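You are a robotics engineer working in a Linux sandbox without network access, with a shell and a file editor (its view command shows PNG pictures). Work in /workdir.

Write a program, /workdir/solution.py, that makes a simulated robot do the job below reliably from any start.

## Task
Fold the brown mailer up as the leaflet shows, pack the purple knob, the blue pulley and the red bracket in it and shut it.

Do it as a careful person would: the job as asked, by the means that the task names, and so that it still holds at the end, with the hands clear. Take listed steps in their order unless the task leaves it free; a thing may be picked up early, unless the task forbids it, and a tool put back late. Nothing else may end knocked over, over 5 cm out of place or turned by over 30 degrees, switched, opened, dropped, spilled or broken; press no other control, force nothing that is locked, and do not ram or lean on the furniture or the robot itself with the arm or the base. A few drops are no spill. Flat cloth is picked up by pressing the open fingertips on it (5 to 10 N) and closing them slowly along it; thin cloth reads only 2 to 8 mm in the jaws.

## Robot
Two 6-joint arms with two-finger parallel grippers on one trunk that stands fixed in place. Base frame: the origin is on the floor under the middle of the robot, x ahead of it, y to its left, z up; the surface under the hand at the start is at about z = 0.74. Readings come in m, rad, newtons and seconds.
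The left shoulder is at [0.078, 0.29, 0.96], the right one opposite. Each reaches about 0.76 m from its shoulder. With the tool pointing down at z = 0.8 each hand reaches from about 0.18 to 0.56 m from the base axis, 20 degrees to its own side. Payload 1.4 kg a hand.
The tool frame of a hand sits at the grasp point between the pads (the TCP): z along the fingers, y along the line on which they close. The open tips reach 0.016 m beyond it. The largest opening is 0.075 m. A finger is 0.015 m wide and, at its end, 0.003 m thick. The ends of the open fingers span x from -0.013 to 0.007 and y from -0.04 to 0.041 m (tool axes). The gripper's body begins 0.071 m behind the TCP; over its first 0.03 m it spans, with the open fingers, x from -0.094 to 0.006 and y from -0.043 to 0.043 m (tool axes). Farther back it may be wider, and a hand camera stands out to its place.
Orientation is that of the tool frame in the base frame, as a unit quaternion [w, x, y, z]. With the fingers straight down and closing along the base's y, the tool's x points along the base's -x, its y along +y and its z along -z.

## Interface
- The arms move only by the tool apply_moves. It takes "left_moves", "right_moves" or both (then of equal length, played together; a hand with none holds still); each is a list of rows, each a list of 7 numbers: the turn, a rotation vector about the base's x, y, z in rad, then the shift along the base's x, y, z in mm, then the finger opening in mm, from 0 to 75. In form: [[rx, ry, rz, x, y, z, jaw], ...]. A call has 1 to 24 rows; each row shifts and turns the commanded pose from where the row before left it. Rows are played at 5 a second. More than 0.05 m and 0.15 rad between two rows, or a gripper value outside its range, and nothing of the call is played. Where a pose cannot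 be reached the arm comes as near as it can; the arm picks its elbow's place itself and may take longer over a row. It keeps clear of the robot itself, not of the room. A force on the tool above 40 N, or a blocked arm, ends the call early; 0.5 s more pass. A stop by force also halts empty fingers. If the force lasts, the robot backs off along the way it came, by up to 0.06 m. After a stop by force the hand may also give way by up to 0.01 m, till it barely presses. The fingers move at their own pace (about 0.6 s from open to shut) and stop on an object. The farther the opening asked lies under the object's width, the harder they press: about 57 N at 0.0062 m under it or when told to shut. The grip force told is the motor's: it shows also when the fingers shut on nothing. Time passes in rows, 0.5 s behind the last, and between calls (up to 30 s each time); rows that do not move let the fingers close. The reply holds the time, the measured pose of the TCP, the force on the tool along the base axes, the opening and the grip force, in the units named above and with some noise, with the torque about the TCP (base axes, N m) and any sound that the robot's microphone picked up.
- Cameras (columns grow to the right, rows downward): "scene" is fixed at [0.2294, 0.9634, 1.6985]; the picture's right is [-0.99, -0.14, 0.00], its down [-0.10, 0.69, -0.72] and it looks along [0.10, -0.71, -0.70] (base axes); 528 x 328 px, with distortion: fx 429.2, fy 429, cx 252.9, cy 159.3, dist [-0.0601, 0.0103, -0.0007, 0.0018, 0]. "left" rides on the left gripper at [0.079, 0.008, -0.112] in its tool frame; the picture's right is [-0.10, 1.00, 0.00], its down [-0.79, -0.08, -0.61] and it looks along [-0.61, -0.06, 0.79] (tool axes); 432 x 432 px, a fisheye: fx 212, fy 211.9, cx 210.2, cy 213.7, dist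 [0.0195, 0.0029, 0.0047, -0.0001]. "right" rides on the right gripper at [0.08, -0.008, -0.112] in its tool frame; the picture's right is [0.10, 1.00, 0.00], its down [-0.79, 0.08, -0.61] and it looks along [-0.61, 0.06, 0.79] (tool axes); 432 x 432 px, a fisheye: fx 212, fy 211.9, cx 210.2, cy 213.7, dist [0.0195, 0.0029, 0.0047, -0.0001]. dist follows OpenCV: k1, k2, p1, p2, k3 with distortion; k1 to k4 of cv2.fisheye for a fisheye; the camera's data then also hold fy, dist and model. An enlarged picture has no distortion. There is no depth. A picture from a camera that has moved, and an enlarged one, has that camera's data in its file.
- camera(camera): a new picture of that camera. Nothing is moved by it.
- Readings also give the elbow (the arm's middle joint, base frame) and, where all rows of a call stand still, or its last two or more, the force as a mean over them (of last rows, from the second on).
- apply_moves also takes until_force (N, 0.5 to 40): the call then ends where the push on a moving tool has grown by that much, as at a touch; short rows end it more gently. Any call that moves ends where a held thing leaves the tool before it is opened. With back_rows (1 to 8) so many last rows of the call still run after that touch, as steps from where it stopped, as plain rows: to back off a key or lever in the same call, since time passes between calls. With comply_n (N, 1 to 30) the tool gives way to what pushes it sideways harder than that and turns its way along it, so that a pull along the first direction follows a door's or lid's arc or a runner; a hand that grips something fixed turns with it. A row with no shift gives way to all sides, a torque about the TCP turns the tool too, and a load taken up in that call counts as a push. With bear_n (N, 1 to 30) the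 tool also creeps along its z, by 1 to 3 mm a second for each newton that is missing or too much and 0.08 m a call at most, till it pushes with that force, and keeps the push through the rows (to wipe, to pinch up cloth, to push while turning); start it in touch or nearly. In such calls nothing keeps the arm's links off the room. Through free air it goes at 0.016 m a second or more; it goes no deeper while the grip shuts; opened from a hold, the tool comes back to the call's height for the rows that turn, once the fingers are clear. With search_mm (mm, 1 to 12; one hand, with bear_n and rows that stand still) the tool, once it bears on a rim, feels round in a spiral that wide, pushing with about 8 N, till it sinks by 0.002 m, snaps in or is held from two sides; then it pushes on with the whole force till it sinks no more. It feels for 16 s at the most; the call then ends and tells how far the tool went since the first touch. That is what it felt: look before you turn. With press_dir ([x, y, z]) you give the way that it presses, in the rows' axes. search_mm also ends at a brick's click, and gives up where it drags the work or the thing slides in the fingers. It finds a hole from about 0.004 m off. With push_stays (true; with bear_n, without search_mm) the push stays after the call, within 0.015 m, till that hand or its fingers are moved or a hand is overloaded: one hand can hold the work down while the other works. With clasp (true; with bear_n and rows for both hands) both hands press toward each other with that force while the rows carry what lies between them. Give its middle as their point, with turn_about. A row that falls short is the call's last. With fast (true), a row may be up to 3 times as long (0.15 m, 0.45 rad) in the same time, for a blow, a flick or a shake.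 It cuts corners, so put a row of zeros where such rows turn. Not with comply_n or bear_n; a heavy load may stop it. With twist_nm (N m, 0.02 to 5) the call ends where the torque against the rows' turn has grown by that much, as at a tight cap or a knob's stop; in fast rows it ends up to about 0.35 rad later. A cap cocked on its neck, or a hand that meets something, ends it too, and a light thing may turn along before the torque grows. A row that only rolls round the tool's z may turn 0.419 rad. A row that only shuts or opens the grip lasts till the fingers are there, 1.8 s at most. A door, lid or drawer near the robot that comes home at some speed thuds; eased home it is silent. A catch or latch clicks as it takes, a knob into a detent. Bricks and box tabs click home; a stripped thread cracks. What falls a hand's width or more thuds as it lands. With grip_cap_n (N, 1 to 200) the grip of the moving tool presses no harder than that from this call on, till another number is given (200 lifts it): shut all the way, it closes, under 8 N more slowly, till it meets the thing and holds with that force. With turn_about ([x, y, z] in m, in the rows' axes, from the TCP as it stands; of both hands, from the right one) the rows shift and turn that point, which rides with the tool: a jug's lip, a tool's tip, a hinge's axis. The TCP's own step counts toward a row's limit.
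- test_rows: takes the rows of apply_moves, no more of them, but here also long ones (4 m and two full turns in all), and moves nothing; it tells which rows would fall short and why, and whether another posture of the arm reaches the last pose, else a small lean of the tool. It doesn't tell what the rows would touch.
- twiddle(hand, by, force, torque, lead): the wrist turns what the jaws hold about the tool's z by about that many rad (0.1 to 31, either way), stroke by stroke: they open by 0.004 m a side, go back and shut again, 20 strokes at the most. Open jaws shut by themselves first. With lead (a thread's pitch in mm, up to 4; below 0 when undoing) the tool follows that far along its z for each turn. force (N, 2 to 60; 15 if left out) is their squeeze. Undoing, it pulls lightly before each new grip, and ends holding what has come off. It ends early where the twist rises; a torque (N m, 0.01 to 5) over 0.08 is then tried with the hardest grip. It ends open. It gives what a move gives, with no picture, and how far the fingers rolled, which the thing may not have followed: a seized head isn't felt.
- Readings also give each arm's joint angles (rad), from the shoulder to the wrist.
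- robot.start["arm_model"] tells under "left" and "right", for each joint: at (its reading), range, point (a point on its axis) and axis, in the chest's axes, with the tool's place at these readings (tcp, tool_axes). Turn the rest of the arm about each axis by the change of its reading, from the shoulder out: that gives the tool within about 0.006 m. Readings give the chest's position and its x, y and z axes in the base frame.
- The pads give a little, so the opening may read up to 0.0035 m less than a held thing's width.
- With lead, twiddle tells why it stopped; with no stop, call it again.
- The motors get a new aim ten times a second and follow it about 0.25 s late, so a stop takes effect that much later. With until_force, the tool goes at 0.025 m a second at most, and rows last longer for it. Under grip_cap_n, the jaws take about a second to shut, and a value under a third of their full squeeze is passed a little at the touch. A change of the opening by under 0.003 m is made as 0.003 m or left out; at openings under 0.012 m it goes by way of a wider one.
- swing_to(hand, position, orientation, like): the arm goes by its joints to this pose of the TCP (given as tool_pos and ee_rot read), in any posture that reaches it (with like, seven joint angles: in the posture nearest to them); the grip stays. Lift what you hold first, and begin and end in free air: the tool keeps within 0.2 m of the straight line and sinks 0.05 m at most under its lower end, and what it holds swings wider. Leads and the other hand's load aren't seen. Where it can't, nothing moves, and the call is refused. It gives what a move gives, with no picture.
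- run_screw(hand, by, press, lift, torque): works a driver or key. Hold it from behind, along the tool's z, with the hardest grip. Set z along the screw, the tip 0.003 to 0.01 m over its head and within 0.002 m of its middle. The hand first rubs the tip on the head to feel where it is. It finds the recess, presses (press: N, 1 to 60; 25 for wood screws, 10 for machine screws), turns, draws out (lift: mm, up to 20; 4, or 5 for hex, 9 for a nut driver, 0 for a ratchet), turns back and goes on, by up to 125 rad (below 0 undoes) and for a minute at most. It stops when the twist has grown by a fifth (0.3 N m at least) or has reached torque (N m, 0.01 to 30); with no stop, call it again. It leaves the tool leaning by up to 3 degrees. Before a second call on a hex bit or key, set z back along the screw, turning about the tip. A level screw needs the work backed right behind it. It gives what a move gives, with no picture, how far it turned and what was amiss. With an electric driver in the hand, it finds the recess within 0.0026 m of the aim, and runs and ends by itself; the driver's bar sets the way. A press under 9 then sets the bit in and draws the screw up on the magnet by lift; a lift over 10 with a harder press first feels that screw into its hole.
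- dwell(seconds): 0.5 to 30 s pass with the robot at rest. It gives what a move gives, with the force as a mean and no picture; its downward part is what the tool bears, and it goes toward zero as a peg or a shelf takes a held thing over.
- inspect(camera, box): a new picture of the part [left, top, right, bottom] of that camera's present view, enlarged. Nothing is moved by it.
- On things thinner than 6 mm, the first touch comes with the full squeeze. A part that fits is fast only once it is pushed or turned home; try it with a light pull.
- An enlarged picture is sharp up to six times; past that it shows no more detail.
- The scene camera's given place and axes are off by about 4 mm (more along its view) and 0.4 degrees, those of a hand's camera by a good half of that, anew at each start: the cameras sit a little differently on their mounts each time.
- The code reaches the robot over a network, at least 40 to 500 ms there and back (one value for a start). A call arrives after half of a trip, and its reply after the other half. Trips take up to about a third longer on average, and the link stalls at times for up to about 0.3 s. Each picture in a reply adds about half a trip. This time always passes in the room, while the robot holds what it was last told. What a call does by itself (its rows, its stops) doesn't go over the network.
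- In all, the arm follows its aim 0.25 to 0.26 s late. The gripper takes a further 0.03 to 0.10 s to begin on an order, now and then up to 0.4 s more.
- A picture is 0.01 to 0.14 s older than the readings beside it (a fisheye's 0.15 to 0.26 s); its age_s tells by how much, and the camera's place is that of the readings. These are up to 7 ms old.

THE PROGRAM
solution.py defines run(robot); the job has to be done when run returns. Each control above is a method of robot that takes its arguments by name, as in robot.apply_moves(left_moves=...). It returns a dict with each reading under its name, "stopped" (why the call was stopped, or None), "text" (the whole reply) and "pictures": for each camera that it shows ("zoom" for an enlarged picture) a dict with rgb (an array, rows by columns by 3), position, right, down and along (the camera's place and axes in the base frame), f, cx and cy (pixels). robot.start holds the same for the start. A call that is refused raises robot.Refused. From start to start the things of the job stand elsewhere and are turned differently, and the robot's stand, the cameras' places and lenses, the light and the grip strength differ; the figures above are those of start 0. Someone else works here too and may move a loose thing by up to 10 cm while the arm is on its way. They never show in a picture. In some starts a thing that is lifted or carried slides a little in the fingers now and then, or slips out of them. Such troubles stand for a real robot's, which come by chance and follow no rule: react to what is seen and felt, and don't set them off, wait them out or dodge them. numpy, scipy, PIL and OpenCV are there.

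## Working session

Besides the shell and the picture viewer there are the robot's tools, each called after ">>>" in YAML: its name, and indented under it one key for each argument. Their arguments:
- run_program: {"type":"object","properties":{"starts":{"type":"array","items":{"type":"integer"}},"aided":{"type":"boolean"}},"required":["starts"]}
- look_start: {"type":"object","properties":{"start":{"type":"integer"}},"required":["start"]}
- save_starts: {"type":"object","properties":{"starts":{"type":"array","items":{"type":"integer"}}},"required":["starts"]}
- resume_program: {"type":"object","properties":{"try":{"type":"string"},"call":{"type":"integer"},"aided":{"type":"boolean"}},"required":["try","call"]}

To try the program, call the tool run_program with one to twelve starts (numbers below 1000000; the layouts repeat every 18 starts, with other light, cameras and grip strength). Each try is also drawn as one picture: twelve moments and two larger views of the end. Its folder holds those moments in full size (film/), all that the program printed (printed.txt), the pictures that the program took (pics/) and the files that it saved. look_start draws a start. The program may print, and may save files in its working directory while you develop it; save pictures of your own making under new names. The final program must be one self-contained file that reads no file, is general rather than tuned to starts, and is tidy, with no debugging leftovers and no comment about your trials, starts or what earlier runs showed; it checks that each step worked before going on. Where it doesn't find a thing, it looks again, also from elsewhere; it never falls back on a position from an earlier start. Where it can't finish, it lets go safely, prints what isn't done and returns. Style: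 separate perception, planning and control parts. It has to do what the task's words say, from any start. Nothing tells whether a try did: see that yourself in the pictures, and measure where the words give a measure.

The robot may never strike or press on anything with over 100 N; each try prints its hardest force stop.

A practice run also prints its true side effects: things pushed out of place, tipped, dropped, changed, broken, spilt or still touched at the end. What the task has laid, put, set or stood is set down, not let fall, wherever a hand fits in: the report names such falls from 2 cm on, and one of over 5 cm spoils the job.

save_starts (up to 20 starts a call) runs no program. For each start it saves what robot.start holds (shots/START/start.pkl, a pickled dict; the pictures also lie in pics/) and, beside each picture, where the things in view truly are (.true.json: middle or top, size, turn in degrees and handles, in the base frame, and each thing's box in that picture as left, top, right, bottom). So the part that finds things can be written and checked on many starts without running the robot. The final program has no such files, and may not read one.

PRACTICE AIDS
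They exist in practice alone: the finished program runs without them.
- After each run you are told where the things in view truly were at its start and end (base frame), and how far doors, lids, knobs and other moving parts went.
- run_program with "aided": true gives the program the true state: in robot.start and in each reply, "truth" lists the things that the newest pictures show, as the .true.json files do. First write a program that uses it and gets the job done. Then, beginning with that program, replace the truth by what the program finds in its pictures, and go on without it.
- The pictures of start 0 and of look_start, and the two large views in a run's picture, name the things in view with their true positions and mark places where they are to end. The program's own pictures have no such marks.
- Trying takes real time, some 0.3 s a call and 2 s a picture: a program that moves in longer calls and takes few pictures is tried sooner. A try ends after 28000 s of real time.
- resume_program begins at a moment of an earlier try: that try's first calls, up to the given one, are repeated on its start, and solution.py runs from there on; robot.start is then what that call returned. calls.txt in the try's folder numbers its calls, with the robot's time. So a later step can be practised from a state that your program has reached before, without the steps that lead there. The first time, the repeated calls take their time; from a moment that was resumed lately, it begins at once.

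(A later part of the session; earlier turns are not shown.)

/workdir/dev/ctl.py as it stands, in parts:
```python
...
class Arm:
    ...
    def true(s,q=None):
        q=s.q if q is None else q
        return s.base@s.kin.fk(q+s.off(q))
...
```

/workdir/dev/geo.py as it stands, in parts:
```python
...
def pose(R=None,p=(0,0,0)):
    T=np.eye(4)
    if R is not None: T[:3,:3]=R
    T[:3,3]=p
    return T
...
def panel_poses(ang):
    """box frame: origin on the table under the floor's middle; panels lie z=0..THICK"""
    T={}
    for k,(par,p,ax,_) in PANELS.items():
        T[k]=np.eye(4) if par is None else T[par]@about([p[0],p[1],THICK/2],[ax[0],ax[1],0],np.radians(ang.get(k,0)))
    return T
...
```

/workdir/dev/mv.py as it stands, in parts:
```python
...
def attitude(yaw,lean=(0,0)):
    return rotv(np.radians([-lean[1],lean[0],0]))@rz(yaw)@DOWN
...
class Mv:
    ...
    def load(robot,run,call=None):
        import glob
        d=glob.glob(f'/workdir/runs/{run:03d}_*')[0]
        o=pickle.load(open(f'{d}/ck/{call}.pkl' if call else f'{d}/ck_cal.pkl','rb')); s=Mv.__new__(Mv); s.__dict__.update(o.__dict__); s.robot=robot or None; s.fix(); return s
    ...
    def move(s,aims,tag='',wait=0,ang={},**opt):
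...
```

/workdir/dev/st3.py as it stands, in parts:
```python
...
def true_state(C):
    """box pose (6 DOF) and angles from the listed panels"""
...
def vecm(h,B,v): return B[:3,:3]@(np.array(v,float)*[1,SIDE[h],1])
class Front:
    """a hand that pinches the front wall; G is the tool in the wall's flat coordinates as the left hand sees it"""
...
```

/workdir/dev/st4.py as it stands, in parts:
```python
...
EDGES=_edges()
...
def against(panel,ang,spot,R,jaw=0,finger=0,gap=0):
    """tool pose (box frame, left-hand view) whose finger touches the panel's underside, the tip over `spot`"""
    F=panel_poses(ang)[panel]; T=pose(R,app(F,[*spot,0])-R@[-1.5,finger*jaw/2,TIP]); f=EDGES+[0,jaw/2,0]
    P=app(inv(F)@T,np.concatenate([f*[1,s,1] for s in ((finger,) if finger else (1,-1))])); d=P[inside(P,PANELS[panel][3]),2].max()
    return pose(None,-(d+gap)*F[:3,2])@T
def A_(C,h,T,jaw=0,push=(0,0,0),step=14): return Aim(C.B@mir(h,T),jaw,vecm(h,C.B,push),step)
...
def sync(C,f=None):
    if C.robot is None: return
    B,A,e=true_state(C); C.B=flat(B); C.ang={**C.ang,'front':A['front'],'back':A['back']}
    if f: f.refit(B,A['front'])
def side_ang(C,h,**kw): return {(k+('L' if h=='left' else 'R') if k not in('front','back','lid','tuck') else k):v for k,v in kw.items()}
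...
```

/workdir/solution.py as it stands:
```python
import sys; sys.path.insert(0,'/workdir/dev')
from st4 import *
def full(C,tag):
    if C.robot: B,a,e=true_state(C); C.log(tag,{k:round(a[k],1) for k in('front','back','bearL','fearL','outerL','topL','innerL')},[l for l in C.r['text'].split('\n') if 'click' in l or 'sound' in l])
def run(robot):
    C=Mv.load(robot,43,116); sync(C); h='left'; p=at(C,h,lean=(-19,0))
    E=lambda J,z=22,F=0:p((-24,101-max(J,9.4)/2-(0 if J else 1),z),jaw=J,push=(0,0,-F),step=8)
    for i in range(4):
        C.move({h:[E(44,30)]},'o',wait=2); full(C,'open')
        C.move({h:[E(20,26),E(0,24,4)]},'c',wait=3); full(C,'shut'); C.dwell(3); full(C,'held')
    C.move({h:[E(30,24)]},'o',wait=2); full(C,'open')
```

```bash
cd /workdir; ls runs/044*/ runs/044*/film | head -50; ls start0/pics; cat runs/043*/log.txt | cut -c1-200; cat dev/ctl.py
```

```text
runs/044_start13/:
calls.txt
ck
film
film.png
log.txt
printed.txt
solution.py

runs/044_start13/film:
00_66s.png
01_87s.png
02_93s.png
03_105s.png
04_117s.png
05_125s.png
06_144s.png
07_151s.png
08_169s.png
09_190s.png
10_200s.png
11_216s.png
000_left.json
000_left.png
000_right.json
000_right.png
000_scene.json
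000_scene.png
[48 t72] 138 l:e(-3,-3,3) F(1,-0,5) w2.2 r:e(-3,1,-1) F(-7,-1,-0) lid=-2 wingL=0 back=135 box(-2,-1,0) 
[50 t75] land r:e(8,-1,-3) F(2,1,2) r(-0,-2,0)  box(-2,-1,0) 
[52 t77] crease r:e(29,-2,-6) F(5,1,3) r(-0,-7,-0) l:e(1,-4,11) F(-0,3,9) r(-0,-2,-1) w2.2 back=139 lid=6 bearL=-5 wingL=-5 bearR=-5 box(-3,-1,0) 
[53 t87] held  back=141 lid=3 bearL=-11 bearR=-11 box(-4,-1,0) 
[55 t90] off r:e(-0,-2,0) F(-3,0,-1) l:e(-2,-5,4) F(-1,-0,5) w2.2 lid=-2 bearL=-7 wingL=0 bearR=-7 back=138 box(-5,-5,-1) 
[56 t93] 90 l:e(-0,-2,2) F(-5,-1,1) w2.2 r:e(2,1,0) F(0,-1,-0) back=88 lid=0 bearL=-1 wingL=3 box(-5,1,-2) 
[56 t93] refit 182.5 3.9 [-1. -1.  2.]
[57 t96] tilt l:e(0,3,-6) F(4,1,1) w2.2 back=69 wingL=0 box(9,24,24) tilt10
[57 t96] air 7.835857023791781 [[  0.993  -0.117   0.013  12.129]
 [  0.118   0.987  -0.106   1.154]
 [ -0.001   0.107   0.994 103.974]
 [  0.      0.      0.      1.   ]]
[58 t100] pre r:e(-3,2,-6) F(1,1,3)  box(0,-1,0) tilt10
[60 t102] fork r:e(1,-1,-2) F(-3,1,1)  box(0,-1,0) tilt10
[62 t105] pinch r:e(4,0,6) F(0,1,-0) w2.5 front=7 wingL=-2 back=82 box(9,-3,1) tilt31
[62 t105] front grip [-94.1  52.8   0.7] [0.9 1.2 0.2]
[63 t110] down l:e(-0,-1,0) F(3,0,2) w2.2 r:e(2,2,1) F(0,-1,3) w2.5 front=90 back=79 wingL=3 bearR=-1 box(-15,-29,-24) 
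[65 t111] press r:e(2,1,0) F(-2,-1,9) w2.5  box(0,2,0) 
[67 t113] free l:e(1,1,2) F(-5,-2,0)  box(0,2,0) 
[67 t113] front grip [-94.1  52.8   2.3] [-0.1  0.3 -0.1]
[69 t115] placed r:e(1,1,0) F(-2,0,11) w2.5  box(0,2,0) 
[72 t116] front grip [-94.   53.3   2.2] [-0.6  0.3  0.1]
[74 t122] f0 l:e(-2,2,-2) F(-1,2,2) front=85 box(-0,-0,0) 
[76 t125] f100 l:e(-5,1,-2) F(0,1,1) fearL=98 box(3,-2,-2) 
[78 t129] fover l:e(-5,2,-2) F(2,2,0) fearL=165 box(3,-2,-2) 
[80 t131] foff l:e(1,-1,0) F(-1,-1,-3) fearL=92 box(3,-2,-2) 
[82 t134] b0 l:e(-2,-0,-1) F(-2,1,1)  box(3,-2,-2) 
[84 t140] b100 l:e(4,-5,5) F(3,-1,-1) back=77 bearL=102 box(3,-2,-2) 
[86 t144] bover l:e(6,-1,4) F(0,1,-0) back=72 bearL=151 box(3,-2,-2) 
[88 t146] boff l:e(-2,0,-1) F(2,-2,-2) bearL=84 box(3,-2,-2) 
[90 t151] n0 l:e(-3,-1,-4) F(6,-1,-0)  box(-0,-0,-0) 
[92 t154] nudge l:e(-3,-1,-2) F(4,2,-2) back=92 lid=4 wingL=17 box(-0,-0,-0) 
[94 t156] noff l:e(-0,1,1) F(-3,-1,1) back=82 wingL=10 box(-0,-0,-0) 
[95 t159] lift l:e(-4,-3,-1) F(0,0,1) r:e(4,2,2) F(-0,-1,-1) w2.5 front=60 back=75 box(-0,1,-0) tilt25
[96 t160] under l:e(-3,-1,-0) F(3,1,-0)  box(-0,1,-0) tilt25
[98 t162] down l:e(-5,2,-3) F(3,2,-3) r:e(2,1,0) F(0,0,14) w2.5 front=85 outerL=17 topL=8 innerL=7 box(3,1,-0) 
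[100 t166] up l:e(-0,-1,2) F(2,2,-2) bearL=88 outerL=84 box(3,1,-0) 
[103 t169] t68 l:e(-3,-3,0) F(0,-0,4) r:e(3,0,0) F(-3,-0,12) w2.5 front=89 bearL=95 outerL=88 topL=62 innerL=14 box(3,1,-0) 
[105 t171] t90 l:e(-3,-3,-0) F(-4,3,4) bearL=98 outerL=90 topL=55 innerL=41 box(3,1,-0) 
[108 t173] i32 l:e(-2,2,4) F(-3,3,5) bearL=94 topL=41 innerL=82 box(4,1,-0) 
[110 t175] i62 l:e(-1,-0,13) F(-3,5,9) w32.2 bearL=90 topL=33 innerL=108 box(4,1,-0) 
[113 t179] shut l:e(1,-1,19) F(-3,0,12) w16.1 back=79 topL=44 innerL=119 box(4,1,-0) 
[113 t179] t_grip_force: 54.9
right_joint angles: [0.581, 0.536, 0.0, 1.953, 0.553, 1.243, -0.89]
right_elbow: [0.1889, -0.2149, 1.1869]
left joints allow a turn about the tool's z of: [2.793, -1.396]
chest position: [-0.0003, -0.0, 0.9601]
chest axes: [[1.0, 0.0, 0.0004], [0.0, 1.0, 0.0], [-0.0004, 0.0, 1.0]]
[116 t181] open l:e(3,-6,9) F(-0,-1,3) innerL=108 box(4,1,-0) 
from geo import *
from pnp import *
from scipy.optimize import least_squares
import pickle,time,os
DOWN=np.array([[-1.,0,0],[0,1,0],[0,0,-1]])
HANDS=('left','right'); SIDE={'left':1,'right':-1}
TIP=16.
def lerp(A,B,t):
    return pose(rotv(t*vec(B[:3,:3]@A[:3,:3].T))@A[:3,:3],A[:3,3]+t*(B[:3,3]-A[:3,3]))
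def nsteps(A,B,mm=40,rad=0.13):
    return max(1,int(np.ceil(max(np.linalg.norm(B[:3,3]-A[:3,3])/mm,np.linalg.norm(vec(B[:3,:3]@A[:3,:3].T))/rad))))
P6=lambda x:pose(rotv(np.radians(x[3:])),x[:3])
class Arm:
    SAG=np.array([0,0.05,0.05,0.6,1.4,0])
    SIG=np.array([.3,.3,.4,4,4,4, 20,20,20,.6,.6,1.5, 2,2,4,.3,.3,.4])
    def __init__(s,start,h):
        s.h=h; s.kin=Kin(start['arm_model'][h]); s.x=np.zeros(18); s.obs=[]
        rd=tool_read(start,h); s.M=inv(rd)@Cam(start['pictures'][h]).T
        s.cmd=rd.copy(); s.q=s.kin.ik(rd)[0]; s.jaw=75.; s.goal=rd.copy(); s.qg=s.q.copy()
        s.lag=np.radians([.35,.8,.8,.6,.45,.45]); s.dir=np.zeros(6); s.bias=np.zeros(6); s.apply(s.x)
    def apply(s,x):
        s.x=x; b=pose(None,s.kin.pt[0]); s.base=b@P6(x[6:12])@inv(b); s.mount=s.M@P6(x[12:])
    def gt(s,q):
        T,p,a=s.kin.chain(q)
        c=np.array([(p[1]+p[2])/2,(p[2]+p[3])/2,(p[3]+p[4])/2,p[4],app(T,[-40,0,-110])]); m=np.array([1.4,1,.45,.4,.75])*9.81e-3
        d=c[None]-p[:,None]; t=(-d[...,1]*a[:,None,0]+d[...,0]*a[:,None,1])*m
        return np.sum(t*(np.arange(1,6)[None]>=np.arange(6)[:,None]),1)
    def off(s,q): return np.radians(s.x[:6]+s.SAG*s.gt(q))
    def true(s,q=None):
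        q=s.q if q is None else q
        return s.base@s.kin.fk(q+s.off(q))
    def solve(s,T,q):
        for _ in range(2):
            o=s.off(q); qt,e=s.kin.ik(inv(s.base)@T,q+o,rng=s.kin.rng+o[:,None]+[0.05,-0.05]); q=qt-o
        return q,e
    def fit(s):
        G=[np.radians(s.SAG*s.gt(q)) for q,_ in s.obs]
        def res(x):
            s.apply(x); r=[]
            for (q,C),g in zip(s.obs,G):
                F=s.base@s.kin.fk(q+np.radians(x[:6])+g); T=C@inv(s.mount)
                r.append(np.r_[(T[:3,3]-F[:3,3])/1.0,np.degrees(vec(T[:3,:3]@F[:3,:3].T))/0.2])
            return np.r_[np.ravel(r),x/s.SIG]
        o=least_squares(res,s.x,x_scale=s.SIG); s.apply(o.x)
        s.goal=s.true(s.qg)
        return o.fun[:-18].reshape(-1,6)
class Ctl:
    def __init__(s,robot):
        s.robot=robot; s.start=s.r=robot.start; s.arm={h:Arm(robot.start,h) for h in HANDS}; s.calls=0; s.truth={}; s.seen(robot.start); s.trace=[]; s.npic=0; s.pic=robot.start['pictures']['left']
    def __getstate__(s):
        d={k:v for k,v in s.__dict__.items() if k not in('robot','start','trace')}; d['r']={k:v for k,v in s.r.items() if k!='pictures'}; return d
    def auto(s):
        if s.robot: os.makedirs('ck',exist_ok=True); pickle.dump(s,open(f'ck/{s.calls}.pkl','wb'))
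    def save(s,name):
        if s.robot: pickle.dump(s,open(f'ck_{name}.pkl','wb'))
        s.log('CHECKPOINT',name,'call',s.calls)
    @staticmethod
    def load(robot,path):
        s=pickle.load(open(path,'rb')); s.robot=robot; s.trace=[]; return s
    def log(s,*a):
        with open('log.txt' if s.robot else '/dev/stdout','a') as f: print(f"[{s.calls} t={s.r.get('t',0):.0f} w={time.strftime('%M:%S')}]",*a,file=f)
    def seen(s,r):
        s.fresh=[]
        for t in r.get('truth',[]): s.truth[t['name']]=t; s.fresh.append(t['name'])
    def angles(s,*names):
        return {k:round(s.truth['brown mailer '+v]['now'],1) for k,v in TRUE.items() if 'brown mailer '+v in s.fresh and (k in names or (not names and abs(s.truth['brown mailer '+v]['now'])>0.5))}
    def boxnow(s):
        t=s.truth['brown mailer']; return (t['centre'],t['yaw'],t['tilt'])
    def call(s,name,**kw):
        if s.robot is None:
            s.calls+=1
            for a in s.arm.values(): a.q=a.qg.copy()
            return dict(s.r,pictures={c:s.pic for c in ('left','right','scene','zoom')},stopped=None)
        r=getattr(s.robot,name)(**kw); s.calls+=1; s.seen(r)
        if 't' in r:
            s.r=r
            for h,a in s.arm.items(): a.q=a.kin.ik(tool_read(r,h),np.array(r[h+'_joint angles'])[a.kin.idx])[0]
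            extra={k:v for k,v in r.items() if k not in('stopped','text','t','truth','pictures','chest position','chest axes') and not k.startswith(('left_','right_')) and 'joints allow' not in k and 'so far' not in k}
            if r['stopped'] or extra: s.log('!!',r['stopped'] or extra)
            if r['stopped'] and 'now the measured' in r['stopped']:
                for h,a in s.arm.items():
                    if h+'_moves' in kw: a.cmd=tool_read(r,h); a.qg=a.q.copy(); a.goal=a.true()
        return r
    def play(s,paths,ff=True,**opt):
        """paths: hand -> list of (true pose, jaw)"""
        n=max(len(p) for p in paths.values()); rows={}
        for h,p in paths.items():
            a=s.arm[h]; p=list(p)+[p[-1]]*(n-len(p)); rows[h]=[]; ref=a.q.copy(); q=a.qg; worst=(1,None)
            for T,jaw in p:
                q,e=a.solve(T,q)
                if e[0]>3: raise RuntimeError(f'IK short {h} {e} {np.degrees(q)} {T[:3,3]}')
                if e[1]>worst[0]: worst=(round(e[1]),np.round(np.degrees(q)))
                d=q-ref; mv=np.abs(d)>np.radians(0.12); a.dir=np.where(mv,np.sign(d),a.dir*0.8); ref=np.where(mv,q,ref)
                qc=np.clip(q+(a.lag*a.dir if ff else 0)+a.bias,*a.kin.rng.T); C=a.kin.fk(qc); a.qc=qc
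                turn=vec(C[:3,:3]@a.cmd[:3,:3].T); sh=C[:3,3]-a.cmd[:3,3]
                k=min(1,0.148/max(np.linalg.norm(turn),1e-9),49.5/max(np.linalg.norm(sh),1e-9)); turn*=k; sh*=k
                a.cmd=pose(rotv(turn)@a.cmd[:3,:3],a.cmd[:3,3]+sh)
                rows[h].append([*map(float,turn),*map(float,sh),float(jaw)])
            a.goal,a.jaw,a.qg=p[-1][0],p[-1][1],q
            if worst[0]>1: s.log('IK lean',h,worst)
        for k in range(0,n,24):
            r=s.call('apply_moves',**{h+'_moves':v[k:k+24] for h,v in rows.items()},**opt)
            if r['stopped']: break
        s.auto()
        return r
    def line(s,h,T,jaw=None,mm=35,rad=0.11,frm=None):
        a=s.arm[h]; A=a.goal if frm is None else frm; n=nsteps(A,T,mm,rad)
        return [(lerp(A,T,(k+1)/n),a.jaw if jaw is None else jaw) for k in range(n)]
    def via(s,h,Ts,jaw=None,mm=35,rad=0.11):
        out=[]; A=s.arm[h].goal
        for T in Ts: out+=s.line(h,T,jaw,mm,rad,A); A=T
        return out
    def go(s,h,*Ts,jaw=None,mm=35,rad=0.11,**opt): return s.play({h:s.via(h,Ts,jaw,mm,rad)},**opt)
    def err(s,h):
        a=s.arm[h]; return app(a.true(),[0,0,TIP])-app(a.goal,[0,0,TIP])
    def look(s,h):
        return Cam(s.call('camera',camera=h)['pictures'][h])
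    def snap(s,name,cam='scene',at=None,half=45):
        if at is None: p=s.call('camera',camera=cam)['pictures'][cam]
        else:
            c=s.scene if cam=='scene' else None
            x,y=c.proj(at); x=np.clip(x,half*1.6,528-half*1.6); y=np.clip(y,half,328-half)
            p=s.call('inspect',camera=cam,box=[int(x-half*1.6),int(y-half),int(x+half*1.6),int(y+half)])['pictures']['zoom']
        if s.robot is None: return p
        s.npic+=1; im=p['rgb'][:,:,::-1].copy(); cv2.putText(im,name,(4,16),0,0.55,(0,255,255),1,cv2.LINE_AA); cv2.imwrite(f's_{s.npic:03d}_{name}.png',im); return p
    def calib_shot(s,h,cam=None):
        a=s.arm[h]; cam=cam or s.look(h)
        if s.robot is None: return
        q=a.kin.ik(cam.T@inv(a.M),a.q)[0]
        Tcb,n,e=fit_flat(cam,inv(a.true(q)@a.mount)@s.B)
        C=s.B@inv(Tcb); d=(C@inv(a.mount))[:3,3]-a.true(q)[:3,3]
        if n>60 and e<0.3: a.obs.append((q,C)); r=a.fit()
        s.log('calib',h,n,round(e,2),'pred err',np.round(d,1),np.round(a.x,1))
def tip_pose(R,p,at=(0,0,TIP)):
    return pose(R,np.asarray(p,float)-R@np.asarray(at,float))
def hand_R(yaw,lean=0,to=0):
    """yaw: where the blade's back points (0 = ahead); the tip is leaned by lean degrees toward azimuth to"""
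    return rz(to)@ry(-lean)@rz(-to)@rz(yaw)@DOWN
PARK={'left':pose(rz(-20)@DOWN,[300,330,1020]),'right':pose(rz(20)@DOWN,[300,-330,1020])}
def calibrate(C):
    for h in HANDS: C.calib_shot(h,Cam(C.start['pictures'][h]))
    views=[((20,110,120),-10,25,-90),((10,120,110),-90,10,0),((30,130,130),-60,45,-80),((20,100,130),-30,8,180),((60,110,120),30,25,0)]
    for p,yaw,lean,to in views:
        C.play({h:C.line(h,pose(hand_R(s*yaw,lean,s*to),app(C.B,np.array(p)*[1,s,1]))) for h,s in SIDE.items()})
        for h in HANDS: C.calib_shot(h)
def status(C,tag,*hs):
    s=' '.join(f"{h[0]}:tip{np.round(app(inv(C.B)@C.arm[h].true(),[0,0,TIP]),1)} err{np.round(C.B[:3,:3].T@C.err(h),1)} F{np.round(C.B[:3,:3].T@C.r[h+'_wrist_force'])}" for h in hs)
    t=C.truth['brown mailer']; b=inv(C.B)@truth_box([t])
    C.log(tag,s,C.angles(),'box',np.round(b[:2,3]),round(np.degrees(vec(b[:3,:3])[2])),t['tilt'])
def bp(C,p,yaw,lean=0,to=0,at=(0,0,TIP)):
    return C.B@tip_pose(hand_R(yaw,lean,to),p,at)
from body import *
from scipy.spatial import cKDTree
def poly_dist(P,poly):
    a=poly; d=np.roll(poly,-1,0)-a; w=P[:,None,:2]-a; t=np.clip((w*d).sum(-1)/(d*d).sum(-1),0,1)
    e=np.linalg.norm(w-t[...,None]*d,axis=-1).min(1)
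    cross=((w[...,1]<0)!=(w[...,1]<d[:,1]))&(w[...,0]<d[:,0]*w[...,1]/np.where(d[:,1]==0,1e-9,d[:,1]))
    e[cross.sum(1)%2==1]=0
    return np.hypot(e,np.maximum(np.abs(P[:,2]-THICK/2)-THICK/2,0))
def cloud(C,h,T,jaw):
    a=C.arm[h]; q,e=a.solve(T,a.kin.ik(T,np.radians([30,30,90,50,90,0]))[0]); T=a.true(q); H=hand_points(jaw)
    A=app(a.base,arm_points(a.kin,q+a.off(q)))
    return np.concatenate([app(T,H),A]),np.r_[H[:,2],np.full(len(A),-300)],q,e
def check(C,tag,ang,**hs):
    out=[tag]; cl={}
    PT=panel_poses(ang)
    for h,(T,jaw) in hs.items():
        P,z,q,e=cloud(C,h,T,jaw); cl[h]=P; far=z<-15
        d={k:poly_dist(app(inv(C.B@PT[k]),P[far]),v[3]).min() for k,v in PANELS.items()}
        pl=np.hypot(np.maximum(P[:,0]-160,0),np.maximum(P[:,2]-850,0)).min()
        out.append(f"{h[0]} q{np.round(np.degrees(q)).astype(int).tolist()} e{e[1]:.0f} tbl{P[far,2].min()-TABLE:.0f} plat{pl:.0f} "+' '.join(f'{k}:{v:.0f}' for k,v in d.items() if v<15))
    if len(cl)==2: out.append(f"hh{cKDTree(cl['left']).query(cl['right'])[0].min():.0f}")
    print(' | '.join(out))
def render(C,ang,views=((200,30),(270,20),(180,89)),size=420,**hs):
    PT=panel_poses(ang); ims=[]
    for az,el in views:
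        V=np.array([[0,1,0],[0,0,-1],[-1,0,0]])@ry(el)@rz(-az); im=np.full((size,size,3),255,np.uint8); sc=size/620; items=[]
        pr=lambda P:(P-[40,0,90])@V.T*sc+[size/2,size/2,0]
        for k,v in PANELS.items():
            Q=pr(app(PT[k],np.c_[v[3],np.full(len(v[3]),THICK/2)])); cv2.fillPoly(im,[np.int32(Q[:,:2])],(170,205,230)); items.append(Q)
        for Q in items: cv2.polylines(im,[np.int32(Q[:,:2])],True,(30,60,110),1)
        for h,(T,jaw) in hs.items():
            for p in pr(app(inv(C.B),cloud(C,h,T,jaw)[0])): cv2.circle(im,(int(p[0]),int(p[1])),0,(0,0,200) if h=='left' else (200,0,0),1)
        ims.append(im)
    return np.hstack(ims)
def HR(yaw,side=0,fore=0):
    """yaw: azimuth of the blade's back; fore: tip leans toward the blade's back; side: tip leans to its left (tool +y)"""
    return rz(yaw)@rx(side)@ry(-fore)@DOWN
def hp(C,p,yaw,side=0,fore=0,y=0,x=None):
    if x is None: x=4 if fore>3 else -7 if fore<-3 else -1.5
    return C.B@tip_pose(HR(yaw,side,fore),p,(x,y,TIP))
def route(C,h,pts,mm=12,rad=0.08):
    """pts: (T,jaw[,mm])"""
    a=C.arm[h]; A,j0=a.goal,a.jaw; out=[]
    for p in pts:
        T,j=p[0],p[1]; n=nsteps(A,T,p[2] if len(p)>2 else mm,rad)
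        out+=[(lerp(A,T,(k+1)/n),j0+(j-j0)*(k+1)/n) for k in range(n)]; A,j0=T,j
    return out
def fork(C,H,az,a,r,lean,J,flip=1,dz=0,fore=0):
    """outer pad's tip edge at angle a, radius r from hinge point H; az: outward azimuth"""
    o=rz(az)[:,0]; p=np.asarray(H,float)+r*(np.cos(np.radians(a))*o+[0,0,np.sin(np.radians(a))])+[0,0,dz]
    return hp(C,p,az-90*flip,-lean*flip,fore,flip*J/2),J
```

View /workdir/start0/pics/000_scene.png

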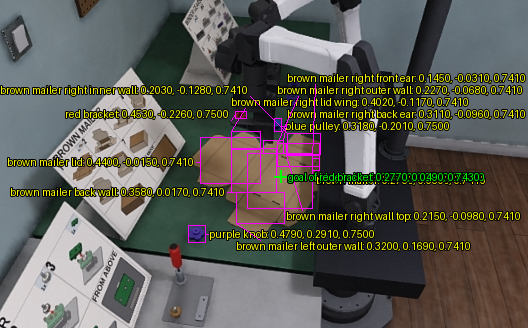

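```bash
cd /workdir; cat dev/dry.py; cat dev/fast.py; cat dev/body.py
```

```text
"""dry run of solution.py: python3 dev/dry.py"""
import sys,os,runpy
sys.path.insert(0,'/workdir/dev')
os.makedirs('/tmp/dry',exist_ok=True); os.chdir('/tmp/dry')
runpy.run_path('/workdir/solution.py')['run'](None)
"""analytic IK + signed clearances (box frame, left-hand view)"""
from mv import *
from scipy.spatial import ConvexHull
RNG=np.array([[-148,173],[-88,118],[2,175],[-88,88],[2,178],[-118,118.]])
L2=264.; L3=np.hypot(245,60); A3=np.arctan2(60,245)
def ik_left(T):
    """T in the base frame for the left arm. returns q (deg), shoulder, elbow, j4, W, axis5, axis4, reach margin"""
    W=app(T,[-44,0,-166.3]); az=np.arctan2(W[1]-300,W[0]-60); er=np.array([np.cos(az),np.sin(az),0]); et=np.array([-er[1],er[0],0]); ez=np.array([0,0,1.])
    z=T[:3,2]; phi=np.arctan2(z[2],z@er); yaw=np.arcsin(np.clip(z@et,-1,1))
    if phi>1.6: phi-=2*np.pi
    d=np.cos(phi)*er+np.sin(phi)*ez; up=-np.sin(phi)*er+np.cos(phi)*ez
    J4=W-74*d; S=np.array([60,300,960.])+20*er; w=J4-S; r,hh=w@er,w[2]; D=np.hypot(r,hh)
    c=np.clip((D*D+L2*L2-L3*L3)/(2*D*L2),-1,1); e2=np.arctan2(hh,r)+np.arccos(c); E=S+L2*(np.cos(e2)*er+np.sin(e2)*ez)
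    e3=np.arctan2((J4-E)[2],(J4-E)@er)-A3
    x=T[:3,0]; q6=np.arctan2(-x@np.cross(up,z),-x@up)
    q=np.degrees([-az,np.pi/2-e2,e2-e3,e3-phi,np.pi/2+yaw,q6])
    return q,S,E,J4,W,up,et,L2+L3-D
def hull(P):
    e=ConvexHull(P).equations; return np.unique(np.round(e,4),axis=0)
_F=hull(FINGER)
def sd_box(P,x,y,z):
    lo=np.array([x[0],y[0],z[0]]); hi=np.array([x[1],y[1],z[1]]); d=np.maximum(lo-P,P-hi)
    return np.linalg.norm(np.maximum(d,0),axis=1)+np.minimum(d.max(1),0)
def sd_cyl(P,a,b,r):
    a=np.asarray(a,float); d=np.asarray(b,float)-a; L=np.linalg.norm(d); d=d/L; t=(P-a)@d; rad=np.linalg.norm(P-a-t[:,None]*d,axis=1)-r; ax=np.abs(t-L/2)-L/2
    return np.hypot(np.maximum(rad,0),np.maximum(ax,0))+np.minimum(np.maximum(rad,ax),0)
class Hand:
    def __init__(s,h,T,jaw):
        s.h,s.T,s.jaw=h,T,jaw; M=np.eye(4) if h=='left' else np.diag([1,-1,1,1.])
        s.q,*g,s.reach=ik_left(M@T@M); S,E,J4,W,up,et=[v*np.diag(M)[:3] for v in g]; s.W=W
        s.cyl={'j5':(W+20*up,W+85*up,31),'j4':(J4-35*et,J4+35*et,33),'l4':(J4,W+45*up,25),'fore':(E,J4,33),'elb':(E-45*et,E+45*et,40)}
    def margin(s): return min(np.min(s.q-RNG[:,0]),np.min(RNG[:,1]-s.q),s.reach/2)
    def parts(s,P):
        Q=app(inv(s.T),P); o={}
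        for n,sg in (('f+',1),('f-',-1)):
            A=Q*[1,sg,1]-[0,s.jaw/2,0]; o[n]=(A@_F[:,:3].T+_F[:,3]).max(1)
            o['rail'+n[1]]=sd_box(A,(-92,6),(-46,36),(-71,-61))
        o['palm']=sd_box(Q,(-96,8),(-45,45),(-96,-71)); o['tube']=sd_cyl(Q,(-44,0,-96),(-44,0,-196),30)
        o['cam']=np.minimum(sd_box(Q,(-14,75),(-14,14),(-128,-116)),sd_box(Q,(66,98),(-24,24),(-138,-100)))
        for k,c in s.cyl.items(): o[k]=sd_cyl(P,*c)
        return o
    def points(s):
        from body import _tube
        return np.concatenate([app(s.T,hand_points(s.jaw)[::2])]+[_tube(*c,24) for c in s.cyl.values()])
def _samples(poly,step=12):
    E=[a+(b-a)*t for a,b in zip(poly,np.roll(poly,-1,0)) for t in np.arange(0,1,step/max(np.linalg.norm(b-a),step))]
    lo,hi=poly.min(0),poly.max(0); G=[(u,v) for u in np.arange(lo[0]+8,hi[0]-4,16) for v in np.arange(lo[1]+8,hi[1]-4,16) if cv2.pointPolygonTest(poly.astype('f4'),(float(u),float(v)),False)>0]
    P=np.array(E+G); return np.c_[P,np.full(len(P),THICK/2)]
SAMP={k:_samples(v[3]) for k,v in PANELS.items()}
def box_cloud(B,ang):
    PT=panel_poses(ang); return np.concatenate([app(B@PT[k],v) for k,v in SAMP.items()]),np.concatenate([[k]*len(v) for k,v in SAMP.items()])
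def report(B,ang,hands,touch=(),cloud=None):
    """name -> clearance; fingers may touch the panels in `touch` and the floor"""
    P,lab=cloud or box_cloud(B,ang); o={}; pts={}; ok=np.isin(lab,list(touch)+['floor'])|(P[:,2]<TABLE+3)
    for H in hands:
        c=H.h[0]; o[c+'.joint']=H.margin(); pts[H.h]=Q=H.points()
        for k,d in H.parts(P).items():
            if k[0]=='f' and len(k)==2: d=np.where(ok,99,d+4)
            i=d.argmin(); o[f'{c}.{k}/{lab[i]}']=d[i]-1.4
        Z=app(inv(H.T),Q)[:,2]; o[c+'.tbl']=Q[Z<-25,2].min()-TABLE
        o[c+'.plat']=np.hypot(np.maximum(Q[:,0]-160,0),np.maximum(Q[:,2]-850,0)).min()-10
    if len(hands)==2:
        for k,d in hands[0].parts(pts[hands[1].h]).items(): o['hh.'+k]=d.min()-4
    return o
def brief(o,lim=15): return ' '.join(f'{k}:{v:.0f}' for k,v in sorted(o.items(),key=lambda t:t[1]) if v<lim)
def search(f,x0,sig,lo,hi,n=40,pop=24,seed=0):
    g=np.random.default_rng(seed); m=np.array(x0,float); s=np.array(sig,float); best=(f(m),m)
    for it in range(n):
        X=np.clip(m+s*g.standard_normal((pop,len(m))),lo,hi); v=np.array([f(x) for x in X]); i=np.argsort(-v)[:pop//4]
        if v[i[0]]>best[0]: best=(v[i[0]],X[i[0]])
        s=0.75*s+0.25*np.sqrt(((X[i]-m)**2).mean(0)); m=X[i].mean(0)
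    return best
def soft(vals,t=3):
    v=np.array(list(vals)); return v.min()-t*np.log(np.exp(-(v-v.min())/t).sum())
def std(x=395,y=0,yaw=0): return pose(rz(yaw),[x,y,TABLE])
def hand(B,h,p,**kw):
    a=aim(B,SIDE[h],p,**kw); return Hand(h,a.T,a.jaw)
if __name__=='__main__':
    C=Mv.load(None,27,53); g=np.random.default_rng(0)
    for h in HANDS:
        for _ in range(3):
            q=np.radians([20,20,90,40,90,0]+g.uniform(-40,40,6)); H=Hand(h,C.arm[h].kin.fk(q),0); print(h,np.round(H.q-np.degrees(q),1))
    t=time.time(); B=std(); cl=box_cloud(B,dict(back=80))
    for _ in range(20): o=report(B,None,[hand(B,'left',(-120,0,0),yaw=-90,lean=(0,20)),hand(B,'right',(20,30,3),yaw=-90,lean=(0,36))],cloud=cl)
    print((time.time()-t)/20,brief(o))
from geo import *
def _box(x,y,z,step=14):
    g=[np.linspace(a,b,max(2,int(np.ceil((b-a)/step))+1)) for a,b in (x,y,z)]
    P=np.stack(np.meshgrid(*g,indexing='ij'),-1); m=np.ones(P.shape[:3],bool); m[1:-1,1:-1,1:-1]=False
    return P[m]
def _tube(a,b,r,step=16):
    a,b=np.array(a,float),np.array(b,float); d=unit(b-a); e=unit(np.cross(d,[0.31,0.57,0.76])); f=np.cross(d,e)
    t=np.linspace(0,2*np.pi,max(6,int(2*np.pi*r/step)),endpoint=False); ring=r*(np.cos(t)[:,None]*e+np.sin(t)[:,None]*f)
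    n=max(2,int(np.linalg.norm(b-a)/step)+2)
    return np.concatenate([(np.linspace(a,b,n)[:,None]+ring).reshape(-1,3),[a,b]])
def _finger():
    z=np.array([16,8,0,-10,-20,-30,-41,-47,-60.]); back=np.array([-7,-15,-23,-32,-42,-52,-70,-92,-92.]); th=np.array([2.5,4,5.5,9,13,18,22,24,24])
    return np.array([(x,y,zz) for zz,b,t in zip(z,back,th) for x in np.linspace(b,5,int((5-b)/10)+2) for y in (0,t)])
FINGER=_finger()
PALM=np.concatenate([_box((-96,8),(-45,45),(-96,-71)),_tube((-44,0,-96),(-44,0,-196),30),_box((-14,75),(-14,14),(-128,-116)),_box((66,98),(-24,24),(-138,-100))])
RAIL=_box((-92,6),(-46,36),(-71,-61),20)
def hand_points(jaw):
    f=np.concatenate([FINGER,RAIL])+[0,jaw/2,0]
    return np.concatenate([f,f*[1,-1,1],PALM])
def arm_points(kin,q):
    T,p,a=kin.chain(q); W=app(T,[-44,0,-166]); d=unit(p[4]-W)
    return np.concatenate([_tube(W+20*d,W+85*d,31,22),_tube(p[3]-35*a[3],p[3]+35*a[3],33,22),_tube(p[3],W+45*d,25,22),_tube(p[2],p[3],33,30),_tube(p[2]-45*a[2],p[2]+45*a[2],40,30),_tube(p[1],p[2],35,30)])
```

```bash
cd /workdir; cat > dev/st5.py <<'E'
from st4 import *
def full(C,tag,n='L'):
    if C.robot: B,a,e=true_state(C); C.log('  >',tag,' '.join(f'{k}={a[k]:.1f}' for k in('front','back','lid')+tuple(k+n for k in('bear','fear','outer','top','inner'))),[l for l in C.r['text'].split('\n') if any(w in l.lower() for w in('click','sound','hear','thud'))])
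def curler(C,h,u=-22,fore=(-10,-19)):
    def k(a,t=0,i=0,lv=50,d=42,J=0,F=0,gap=None,step=12):
        ang=dict(outerL=a,topL=t,innerL=i); R=attitude(0,(np.interp(a+t,[60,135],fore),lv)); PT=panel_poses(ang)
        for _ in range(1 if gap is None else 4):
            T=against('innerL',ang,(u,163+d),R,J,-1)
            if gap is not None:
                P=app(T,(EDGES+[0,J/2,0])); P=P[P[:,2]<max(60,P[:,2].min()+1)]; J=float(np.clip(J+(99.7+gap-P[:,1].min())/cosd(lv),0,74))
        return A_(C,h,T,J,F*PT['innerL'][:3,2],step)
    return k
def nudge2(C,h,lid=6,wait=3):
    C.touch=tuple(side_ang(C,h,wing=0)); R=attitude(0,(0,50)); p=at(C,h,lean=(0,50)); b=C.ang['back']; l0=C.ang.get('lid',0)
    k=lambda a,l,F=0:A_(C,h,against('wingL',dict(back=a,lid=l),(185,112),R),0,(-F,0,0))
    s=k(min(b,80)-10,l0); out=lambda A,d:A._replace(T=pose(None,vecm(h,C.B,d))@A.T,step=30,push=np.zeros(3))
    C.move({h:[p((10,200,100)),out(s,(0,55,0)),s]},'n0')
    C.move({h:[k(82,l0,1),k(90,l0,1.5)]+[k(93,l,1.5) for l in np.linspace(l0,lid,4)]},'nudge',ang=dict(back=92,lid=lid),wait=wait); full(C,'n')
    C.move({h:[k(90,lid*.6),k(82,lid*.4),out(k(82,lid*.4),(0,60,0))]},'noff',ang=dict(back=85,lid=lid*.4)); full(C,'n')
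def roll(C,h,f,u=-22):
    o=OTHER[h]; S=lambda **k:side_ang(C,h,**k); C.touch=tuple(S(inner=0,outer=0,top=0,fear=0,bear=0)); p=at(C,h,lean=(-10,50)); down=(0,0,-12); k=curler(C,h,u)
    def go(aims,tag,**kw): C.move(aims,tag,**kw); full(C,tag)
    go({h:[p((u-10,250,90)),p((u-10,245,30)),p((u-10,235,5)),p((u-10,205,5),step=10)],o:[f(92,push=down)]},'under')
    go({h:[k(25)]+[k(a,lv=np.interp(a,[30,60,90],[50,45,30]),F=1) for a in(40,52,64,77,90)]},'up',ang=S(outer=90))
    go({h:[k(90,20,lv=28,F=2.5),k(90,45,lv=25,J=25,F=3),k(90,68,lv=23,J=50,F=3,gap=20)]},'t68',ang=S(top=68))
    go({h:[k(90,90,lv=20,J=60,F=3,gap=10)]},'t90',ang=S(top=90))
    go({h:[k(90,90,15,lv=15,J=60,F=3,gap=3,step=6),k(90,90,32,lv=9,J=50,F=3,gap=0,step=6)]},'i32',ang=S(inner=32))
    go({h:[k(90,90,47,lv=3,J=40,F=2,gap=0,step=5),k(90,90,62,lv=0,J=30,F=1,gap=0,step=5)]},'i62',ang=S(inner=62))
    E=k(90,90,90,lv=0,J=10,gap=0,step=5)
    go({h:[k(90,90,76,lv=0,J=20,gap=0,step=5)]},'i76',ang=S(inner=76),wait=2)
    go({h:[E._replace(jaw=12)]},'j12',ang=S(inner=90),wait=3)
    go({h:[E._replace(jaw=0)]},'shut',wait=4)
    go({h:[E._replace(jaw=30)]},'open',wait=4)
E
cat > solution.py <<'E'
import sys; sys.path.insert(0,'/workdir/dev')
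from st5 import *
def run(robot):
    C=Mv.load(robot,43,98); f=Front(C,'right',56,22); sync(C,f); h='left'; p=at(C,h,lean=(-10,50)); k=curler(C,h)
    C.touch=('innerL','outerL','topL')
    C.move({h:[k(36,F=1),k(46,F=1)],'right':[f(92,push=(0,0,-12))]},'46',wait=3,ang=dict(outerL=46))
    C.move({h:[k(30),k(12),p((-32,245,10)),p((-25,250,70))]},'off',ang=dict(outerL=18)); full(C,'off')
    nudge2(C,h)
    roll(C,h,f)
E
python3 dev/dry.py
```

```text
46 n7 r.f+/front:-3@0
off n12 r.f+/front:-3@0
n0 n11 r.f+/front:-3@0
nudge n12 r.f+/front:-3@0 r.j5/tuck:2@11
noff n5 r.f+/front:-3@0 r.j5/tuck:10@0
under n12 r.f+/front:-3@0
up n18 r.f+/front:-3@0
t68 n7 r.f+/front:-3@0
t90 n2 r.f+/front:-3@0
i32 n4 r.f+/front:-3@0
i62 n4 r.f+/front:-3@0
i76 n4 r.f+/front:-3@0
j12 n5 r.f+/front:-3@0
shut n5 r.f+/front:-3@0
open n6 r.f+/front:-3@0
```

>>> resume_program:
  try: "043_start13"
  call: 98
  aided: true

```text
start 13: the program ran to its end; ended at 203 s after 30 calls; force stops 0; side effects: mailer front is still touched; mailer left inner is still touched; picture: runs/045_start13/film.png
truly, at the start (base frame, m): brown mailer middle [0.369, -0.002, 0.741], turned -97.0 degrees; purple knob middle [0.638, 0.151, 0.75], turned -125.0 degrees; brown mailer inside top [0.373, -0.003, 0.743], turned -97.0 degrees; blue pulley middle [0.572, -0.274, 0.75], turned 41.0 degrees; red bracket middle [0.464, -0.272, 0.75], turned 70.0 degrees; brown mailer left front ear middle [0.296, 0.13, 0.741], turned to -0.0 degrees (shut 90.0, open 0.0); brown mailer front wall middle [0.28, 0.009, 0.741], turned to 0.0 degrees (shut 90.0, open 0.0); bearing plate middle [0.37, -0.47, 0.744], turned -90.0 degrees; brown mailer left outer wall middle [0.385, 0.124,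 0.741], turned to 0.0 degrees (shut 90.0, open 0.0); brown mailer left wall top middle [0.389, 0.157, 0.741], turned to 0.0 degrees (shut 90.0, open 0.0); brown mailer left inner wall middle [0.393, 0.188, 0.741], turned to 0.0 degrees (shut 90.0, open 0.0); spacer tube middle [0.456, -0.502, 0.763], turned -90.0 degrees; spacer tube middle [0.456, -0.45, 0.763], turned -90.0 degrees; brown mailer left back ear middle [0.473, 0.108, 0.741], turned to 0.0 degrees (shut 90.0, open 0.0); brown mailer right front ear middle [0.266, -0.113, 0.741], turned to -0.0 degrees (shut 90.0, open 0.0); brown mailer back wall middle [0.459, -0.013, 0.741], turned to -0.0 degrees (shut 90.0, open 0.0)
truly, at the end (base frame, m): brown mailer middle [0.403, -0.02, 0.742], turned -91.0 degrees; purple knob middle [0.638, 0.151, 0.75], turned -125.0 degrees; brown mailer inside top [0.407, -0.02, 0.743], turned -91.0 degrees; blue pulley middle [0.572, -0.274, 0.75], turned 41.0 degrees; red bracket middle [0.464, -0.272, 0.75], turned 70.0 degrees; brown mailer left front ear middle [0.372, 0.076, 0.769], turned to 89.5 degrees (shut 90.0, open 0.0); brown mailer left inner wall middle [0.405, 0.064, 0.776], turned to 95.1 degrees (shut 90.0, open 0.0); brown mailer left outer wall middle [0.405, 0.079, 0.771], turned to 88.6 degrees (shut 90.0, open 0.0); brown mailer left wall top middle [0.405, 0.077, 0.801], turned to 65.3 degrees (shut 90.0, open 0.0); brown mailer front wall middle [0.342, -0.018, 0.77], turned to 91.4 degrees (shut 90.0, open 0.0); brown mailer left back ear middle [0.443, 0.075, 0.772], turned to 89.3 degrees (shut 90.0, open 0.0); brown mailer right front ear middle [0.34, -0.141, 0.769], turned to 0.5 degrees (shut 90.0, open 0.0); brown mailer right outer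 wall middle [0.401, -0.147, 0.742], turned to 0.7 degrees (shut 90.0, open 0.0); brown mailer right wall top middle [0.4, -0.179, 0.742], turned to -0.0 degrees (shut 90.0, open 0.0); brown mailer back wall middle [0.468, -0.021, 0.77], turned to 83.0 degrees (shut 90.0, open 0.0); brown mailer left lid wing middle [0.476, 0.087, 0.86], turned to 10.2 degrees (shut 90.0, open 0.0)
truly, parts that move: brown mailer left front ear turns from 90 (shut) to 0 (open) degrees: -0 at the start, -0 to 165.1 on the way, 89.5 at the end; brown mailer front wall turns from 90 (shut) to 0 (open) degrees: 0 at the start, 0 to 92.1 on the way, 91.4 at the end; brown mailer left outer wall turns from 90 (shut) to 0 (open) degrees: 0 at the start, 0 to 90 on the way, 88.6 at the end; brown mailer left wall top turns from 90 (shut) to 0 (open) degrees: 0 at the start, 0 to 77.6 on the way, 65.3 at the end; brown mailer left inner wall turns from 90 (shut) to 0 (open) degrees: 0 at the start, 0 to 111 on the way, 95.1 at the end; brown mailer left back ear turns from 90 (shut) to 0 (open) degrees: 0 at the start, -10.6 to 150.9 on the way, 89.3 at the end; brown mailer right front ear turns from 90 (shut) to 0 (open) degrees: -0 at the start, -0 to 0.5 on the way, 0.5 at the end; brown mailer back wall turns from 90 (shut) to 0 (open) degrees: -0 at the start, -0 to 141.1 on the way, 83 at the end
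```

```bash
cd /workdir; R=$(ls -d runs/*|tail -1); echo $R; cat $R/log.txt | cut -c1-190
```

```text
runs/045_start13
[98 t162] front grip [-94.   53.2   2.2] [0.4 1.7 0.4]
[100 t165] 46 l:e(-5,0,-2) F(2,2,-2) r:e(1,0,0) F(-3,-2,12) w2.5 front=92 outerL=35 topL=9 innerL=8 box(1,0,-0) 
[102 t168] off l:e(2,2,2) F(-0,-0,-3) outerL=15 topL=1 innerL=1 box(1,0,-0) 
[102 t168]   > off front=92.0 back=74.6 lid=3.6 bearL=83.7 fearL=92.0 outerL=14.7 topL=1.3 innerL=1.3 []
[104 t172] n0 l:e(0,-0,2) F(9,1,-0) lid=1 box(1,0,-0) 
[106 t175] nudge l:e(-2,0,-1) F(4,1,-1) back=91 lid=5 outerL=12 wingL=20 box(1,0,-0) 
[106 t175]   > n front=92.1 back=91.3 lid=5.1 bearL=83.7 fearL=92.0 outerL=12.3 topL=1.3 innerL=1.3 []
[108 t178] noff l:e(-1,-0,1) F(-4,-0,1) back=82 wingL=10 box(1,0,-0) 
[108 t178]   > n front=92.1 back=82.5 lid=1.3 bearL=83.8 fearL=92.0 outerL=12.3 topL=1.3 innerL=1.3 []
[110 t181] under l:e(-5,-1,-1) F(2,1,-2) r:e(1,-0,0) F(-1,0,12) w2.5  box(1,0,-0) 
[110 t181]   > under front=92.1 back=82.5 lid=5.1 bearL=83.8 fearL=92.0 outerL=12.3 topL=1.3 innerL=1.3 []
[112 t186] up l:e(-1,0,3) F(2,1,-2) bearL=88 outerL=84 topL=7 innerL=6 box(1,0,-0) 
[112 t186]   > up front=92.1 back=81.6 lid=1.3 bearL=88.3 fearL=92.0 outerL=84.1 topL=6.6 innerL=5.7 []
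[114 t188] t68 l:e(-3,-4,1) F(-1,-0,2) bearL=90 outerL=90 topL=58 innerL=14 box(1,0,-0) 
[114 t188]   > t68 front=92.1 back=81.8 lid=1.1 bearL=90.4 fearL=92.1 outerL=89.7 topL=58.0 innerL=14.2 []
[116 t190] t90 l:e(-4,0,1) F(-4,6,6) outerL=88 topL=76 innerL=19 box(1,0,-0) 
[116 t190]   > t90 front=92.1 back=82.0 lid=1.2 bearL=90.3 fearL=92.1 outerL=87.9 topL=75.5 innerL=19.4 []
[118 t192] i32 l:e(-3,5,-0) F(-3,3,4) topL=78 innerL=53 box(1,0,-0) 
[118 t192]   > i32 front=91.4 back=82.3 lid=1.0 bearL=90.1 fearL=92.1 outerL=88.1 topL=77.6 innerL=52.7 []
[120 t194] i62 l:e(-1,3,4) F(-3,3,3) innerL=78 box(1,0,-0) 
[120 t194]   > i62 front=91.4 back=82.8 lid=1.1 bearL=89.2 fearL=92.1 outerL=88.4 topL=76.8 innerL=77.9 []
[122 t196] i76 l:e(0,3,5) F(-2,1,4) w18.3 fearL=90 topL=74 innerL=94 box(1,0,-0) 
[122 t196]   > i76 front=91.4 back=82.9 lid=0.9 bearL=89.4 fearL=89.5 outerL=89.0 topL=74.4 innerL=94.2 []
[124 t198] !! stopped in row 4 (left hand): the held thing left the tool; the commanded pose is now the measured one {'stopped in row 4 (left hand)': 'the held thing left the tool; the comma
[124 t198] j12 l:e(0,0,0) F(-1,0,1) outerL=90 topL=69 innerL=109 box(1,0,-0) 
[124 t198]   > j12 front=91.5 back=83.1 lid=1.5 bearL=89.9 fearL=89.6 outerL=89.9 topL=69.4 innerL=108.8 []
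[126 t200] shut l:e(1,2,7) F(-2,1,4) w8.4 innerL=111 box(2,-1,-0) 
[126 t200]   > shut front=91.5 back=83.2 lid=1.0 bearL=89.6 fearL=89.6 outerL=90.0 topL=69.1 innerL=111.0 []
[128 t202] open l:e(2,-3,5) F(-1,0,2) topL=65 innerL=95 box(2,-1,-0) 
[128 t202]   > open front=91.4 back=83.0 lid=1.3 bearL=89.3 fearL=89.5 outerL=88.6 topL=65.3 innerL=95.1 []
```

```bash
cd /workdir; cat >> dev/st5.py <<'E'
def cap(C,h,n,jaw=0,wait=6):
    a=C.arm[h]; C.move({h:[Aim(a.goal,jaw,a.push,10)]},f'cap{n}',wait=wait,grip_cap_n=n)
def let_go(C,h,jaw=30,back=60):
    a=C.arm[h]; T=Aim(a.goal,a.jaw,np.zeros(3),20); O=T._replace(jaw=jaw)
    return [T,O,O,O._replace(T=O.T@pose(None,[0,0,-back]))]
def push_back(C,h,F=6):
    C.touch=tuple(side_ang(C,h,wing=0,bear=0,back=0))+C.touch; R=attitude(0,(0,55)); p=at(C,h,lean=(0,50))
    k=lambda a,F=0,gap=0,step=10:A_(C,h,against('back',dict(back=a),(61.5+30,72),R,gap=gap),0,(-F,0,0),step)
    out=lambda A,d:A._replace(T=pose(None,vecm(h,C.B,d))@A.T,step=30,push=np.zeros(3)); s=k(78,gap=14,step=20)
    C.move({h:[p((-20,190,100)),out(s,(-20,115,20)),out(s,(0,105,0)),s]},'pb0')
    C.move({h:[k(82,1),k(88,3),k(92,F)]},'push',ang=dict(back=92),wait=3); full(C,'push')
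    return [k(90),s,out(s,(0,105,0))]
E
cat > solution.py <<'E'
import sys; sys.path.insert(0,'/workdir/dev')
from st5 import *
def run(robot):
    C=Mv.load(robot,45,126); sync(C); h,o='left','right'; C.touch=('innerL','outerL','topL','fearL','bearL','front')
    a=C.arm[h]; a.goal=a.true(); a.qg=a.q.copy()
    cap(C,h,11); full(C,'cap'); C.log(C.r['left_grip_force'] if robot else '')
    C.move({o:let_go(C,o)},'let go'); full(C,'let go')
    off=push_back(C,o)
    G=a.goal
    C.move({h:[Aim(G,13,np.zeros(3),10)]},'j13',wait=4); full(C,'j13')
    cap(C,h,11); full(C,'cap')
    C.move({o:off},'off'); full(C,'off')
    for F in (10,19): C.move({h:[Aim(G,0,np.array([0,0,-F*1.]),10)]},f'down{F}',wait=4); full(C,'down')
E
python3 dev/dry.py
```

```text
push n7 r.palm/wingR:-3@2 l.j5/tuck:3@6 r.f+/lid:4@4
j13 n5 r.palm/wingR:1@0 l.j5/tuck:3@0 r.f+/lid:5@0
cap11 n7 r.palm/wingR:1@0 l.j5/tuck:3@0 r.f+/lid:5@0
off n8 r.palm/wingR:2@0 l.j5/tuck:3@0 r.f+/lid:6@0
down10 n6 l.j5/tuck:3@0
down19 n6 l.j5/tuck:3@0
```

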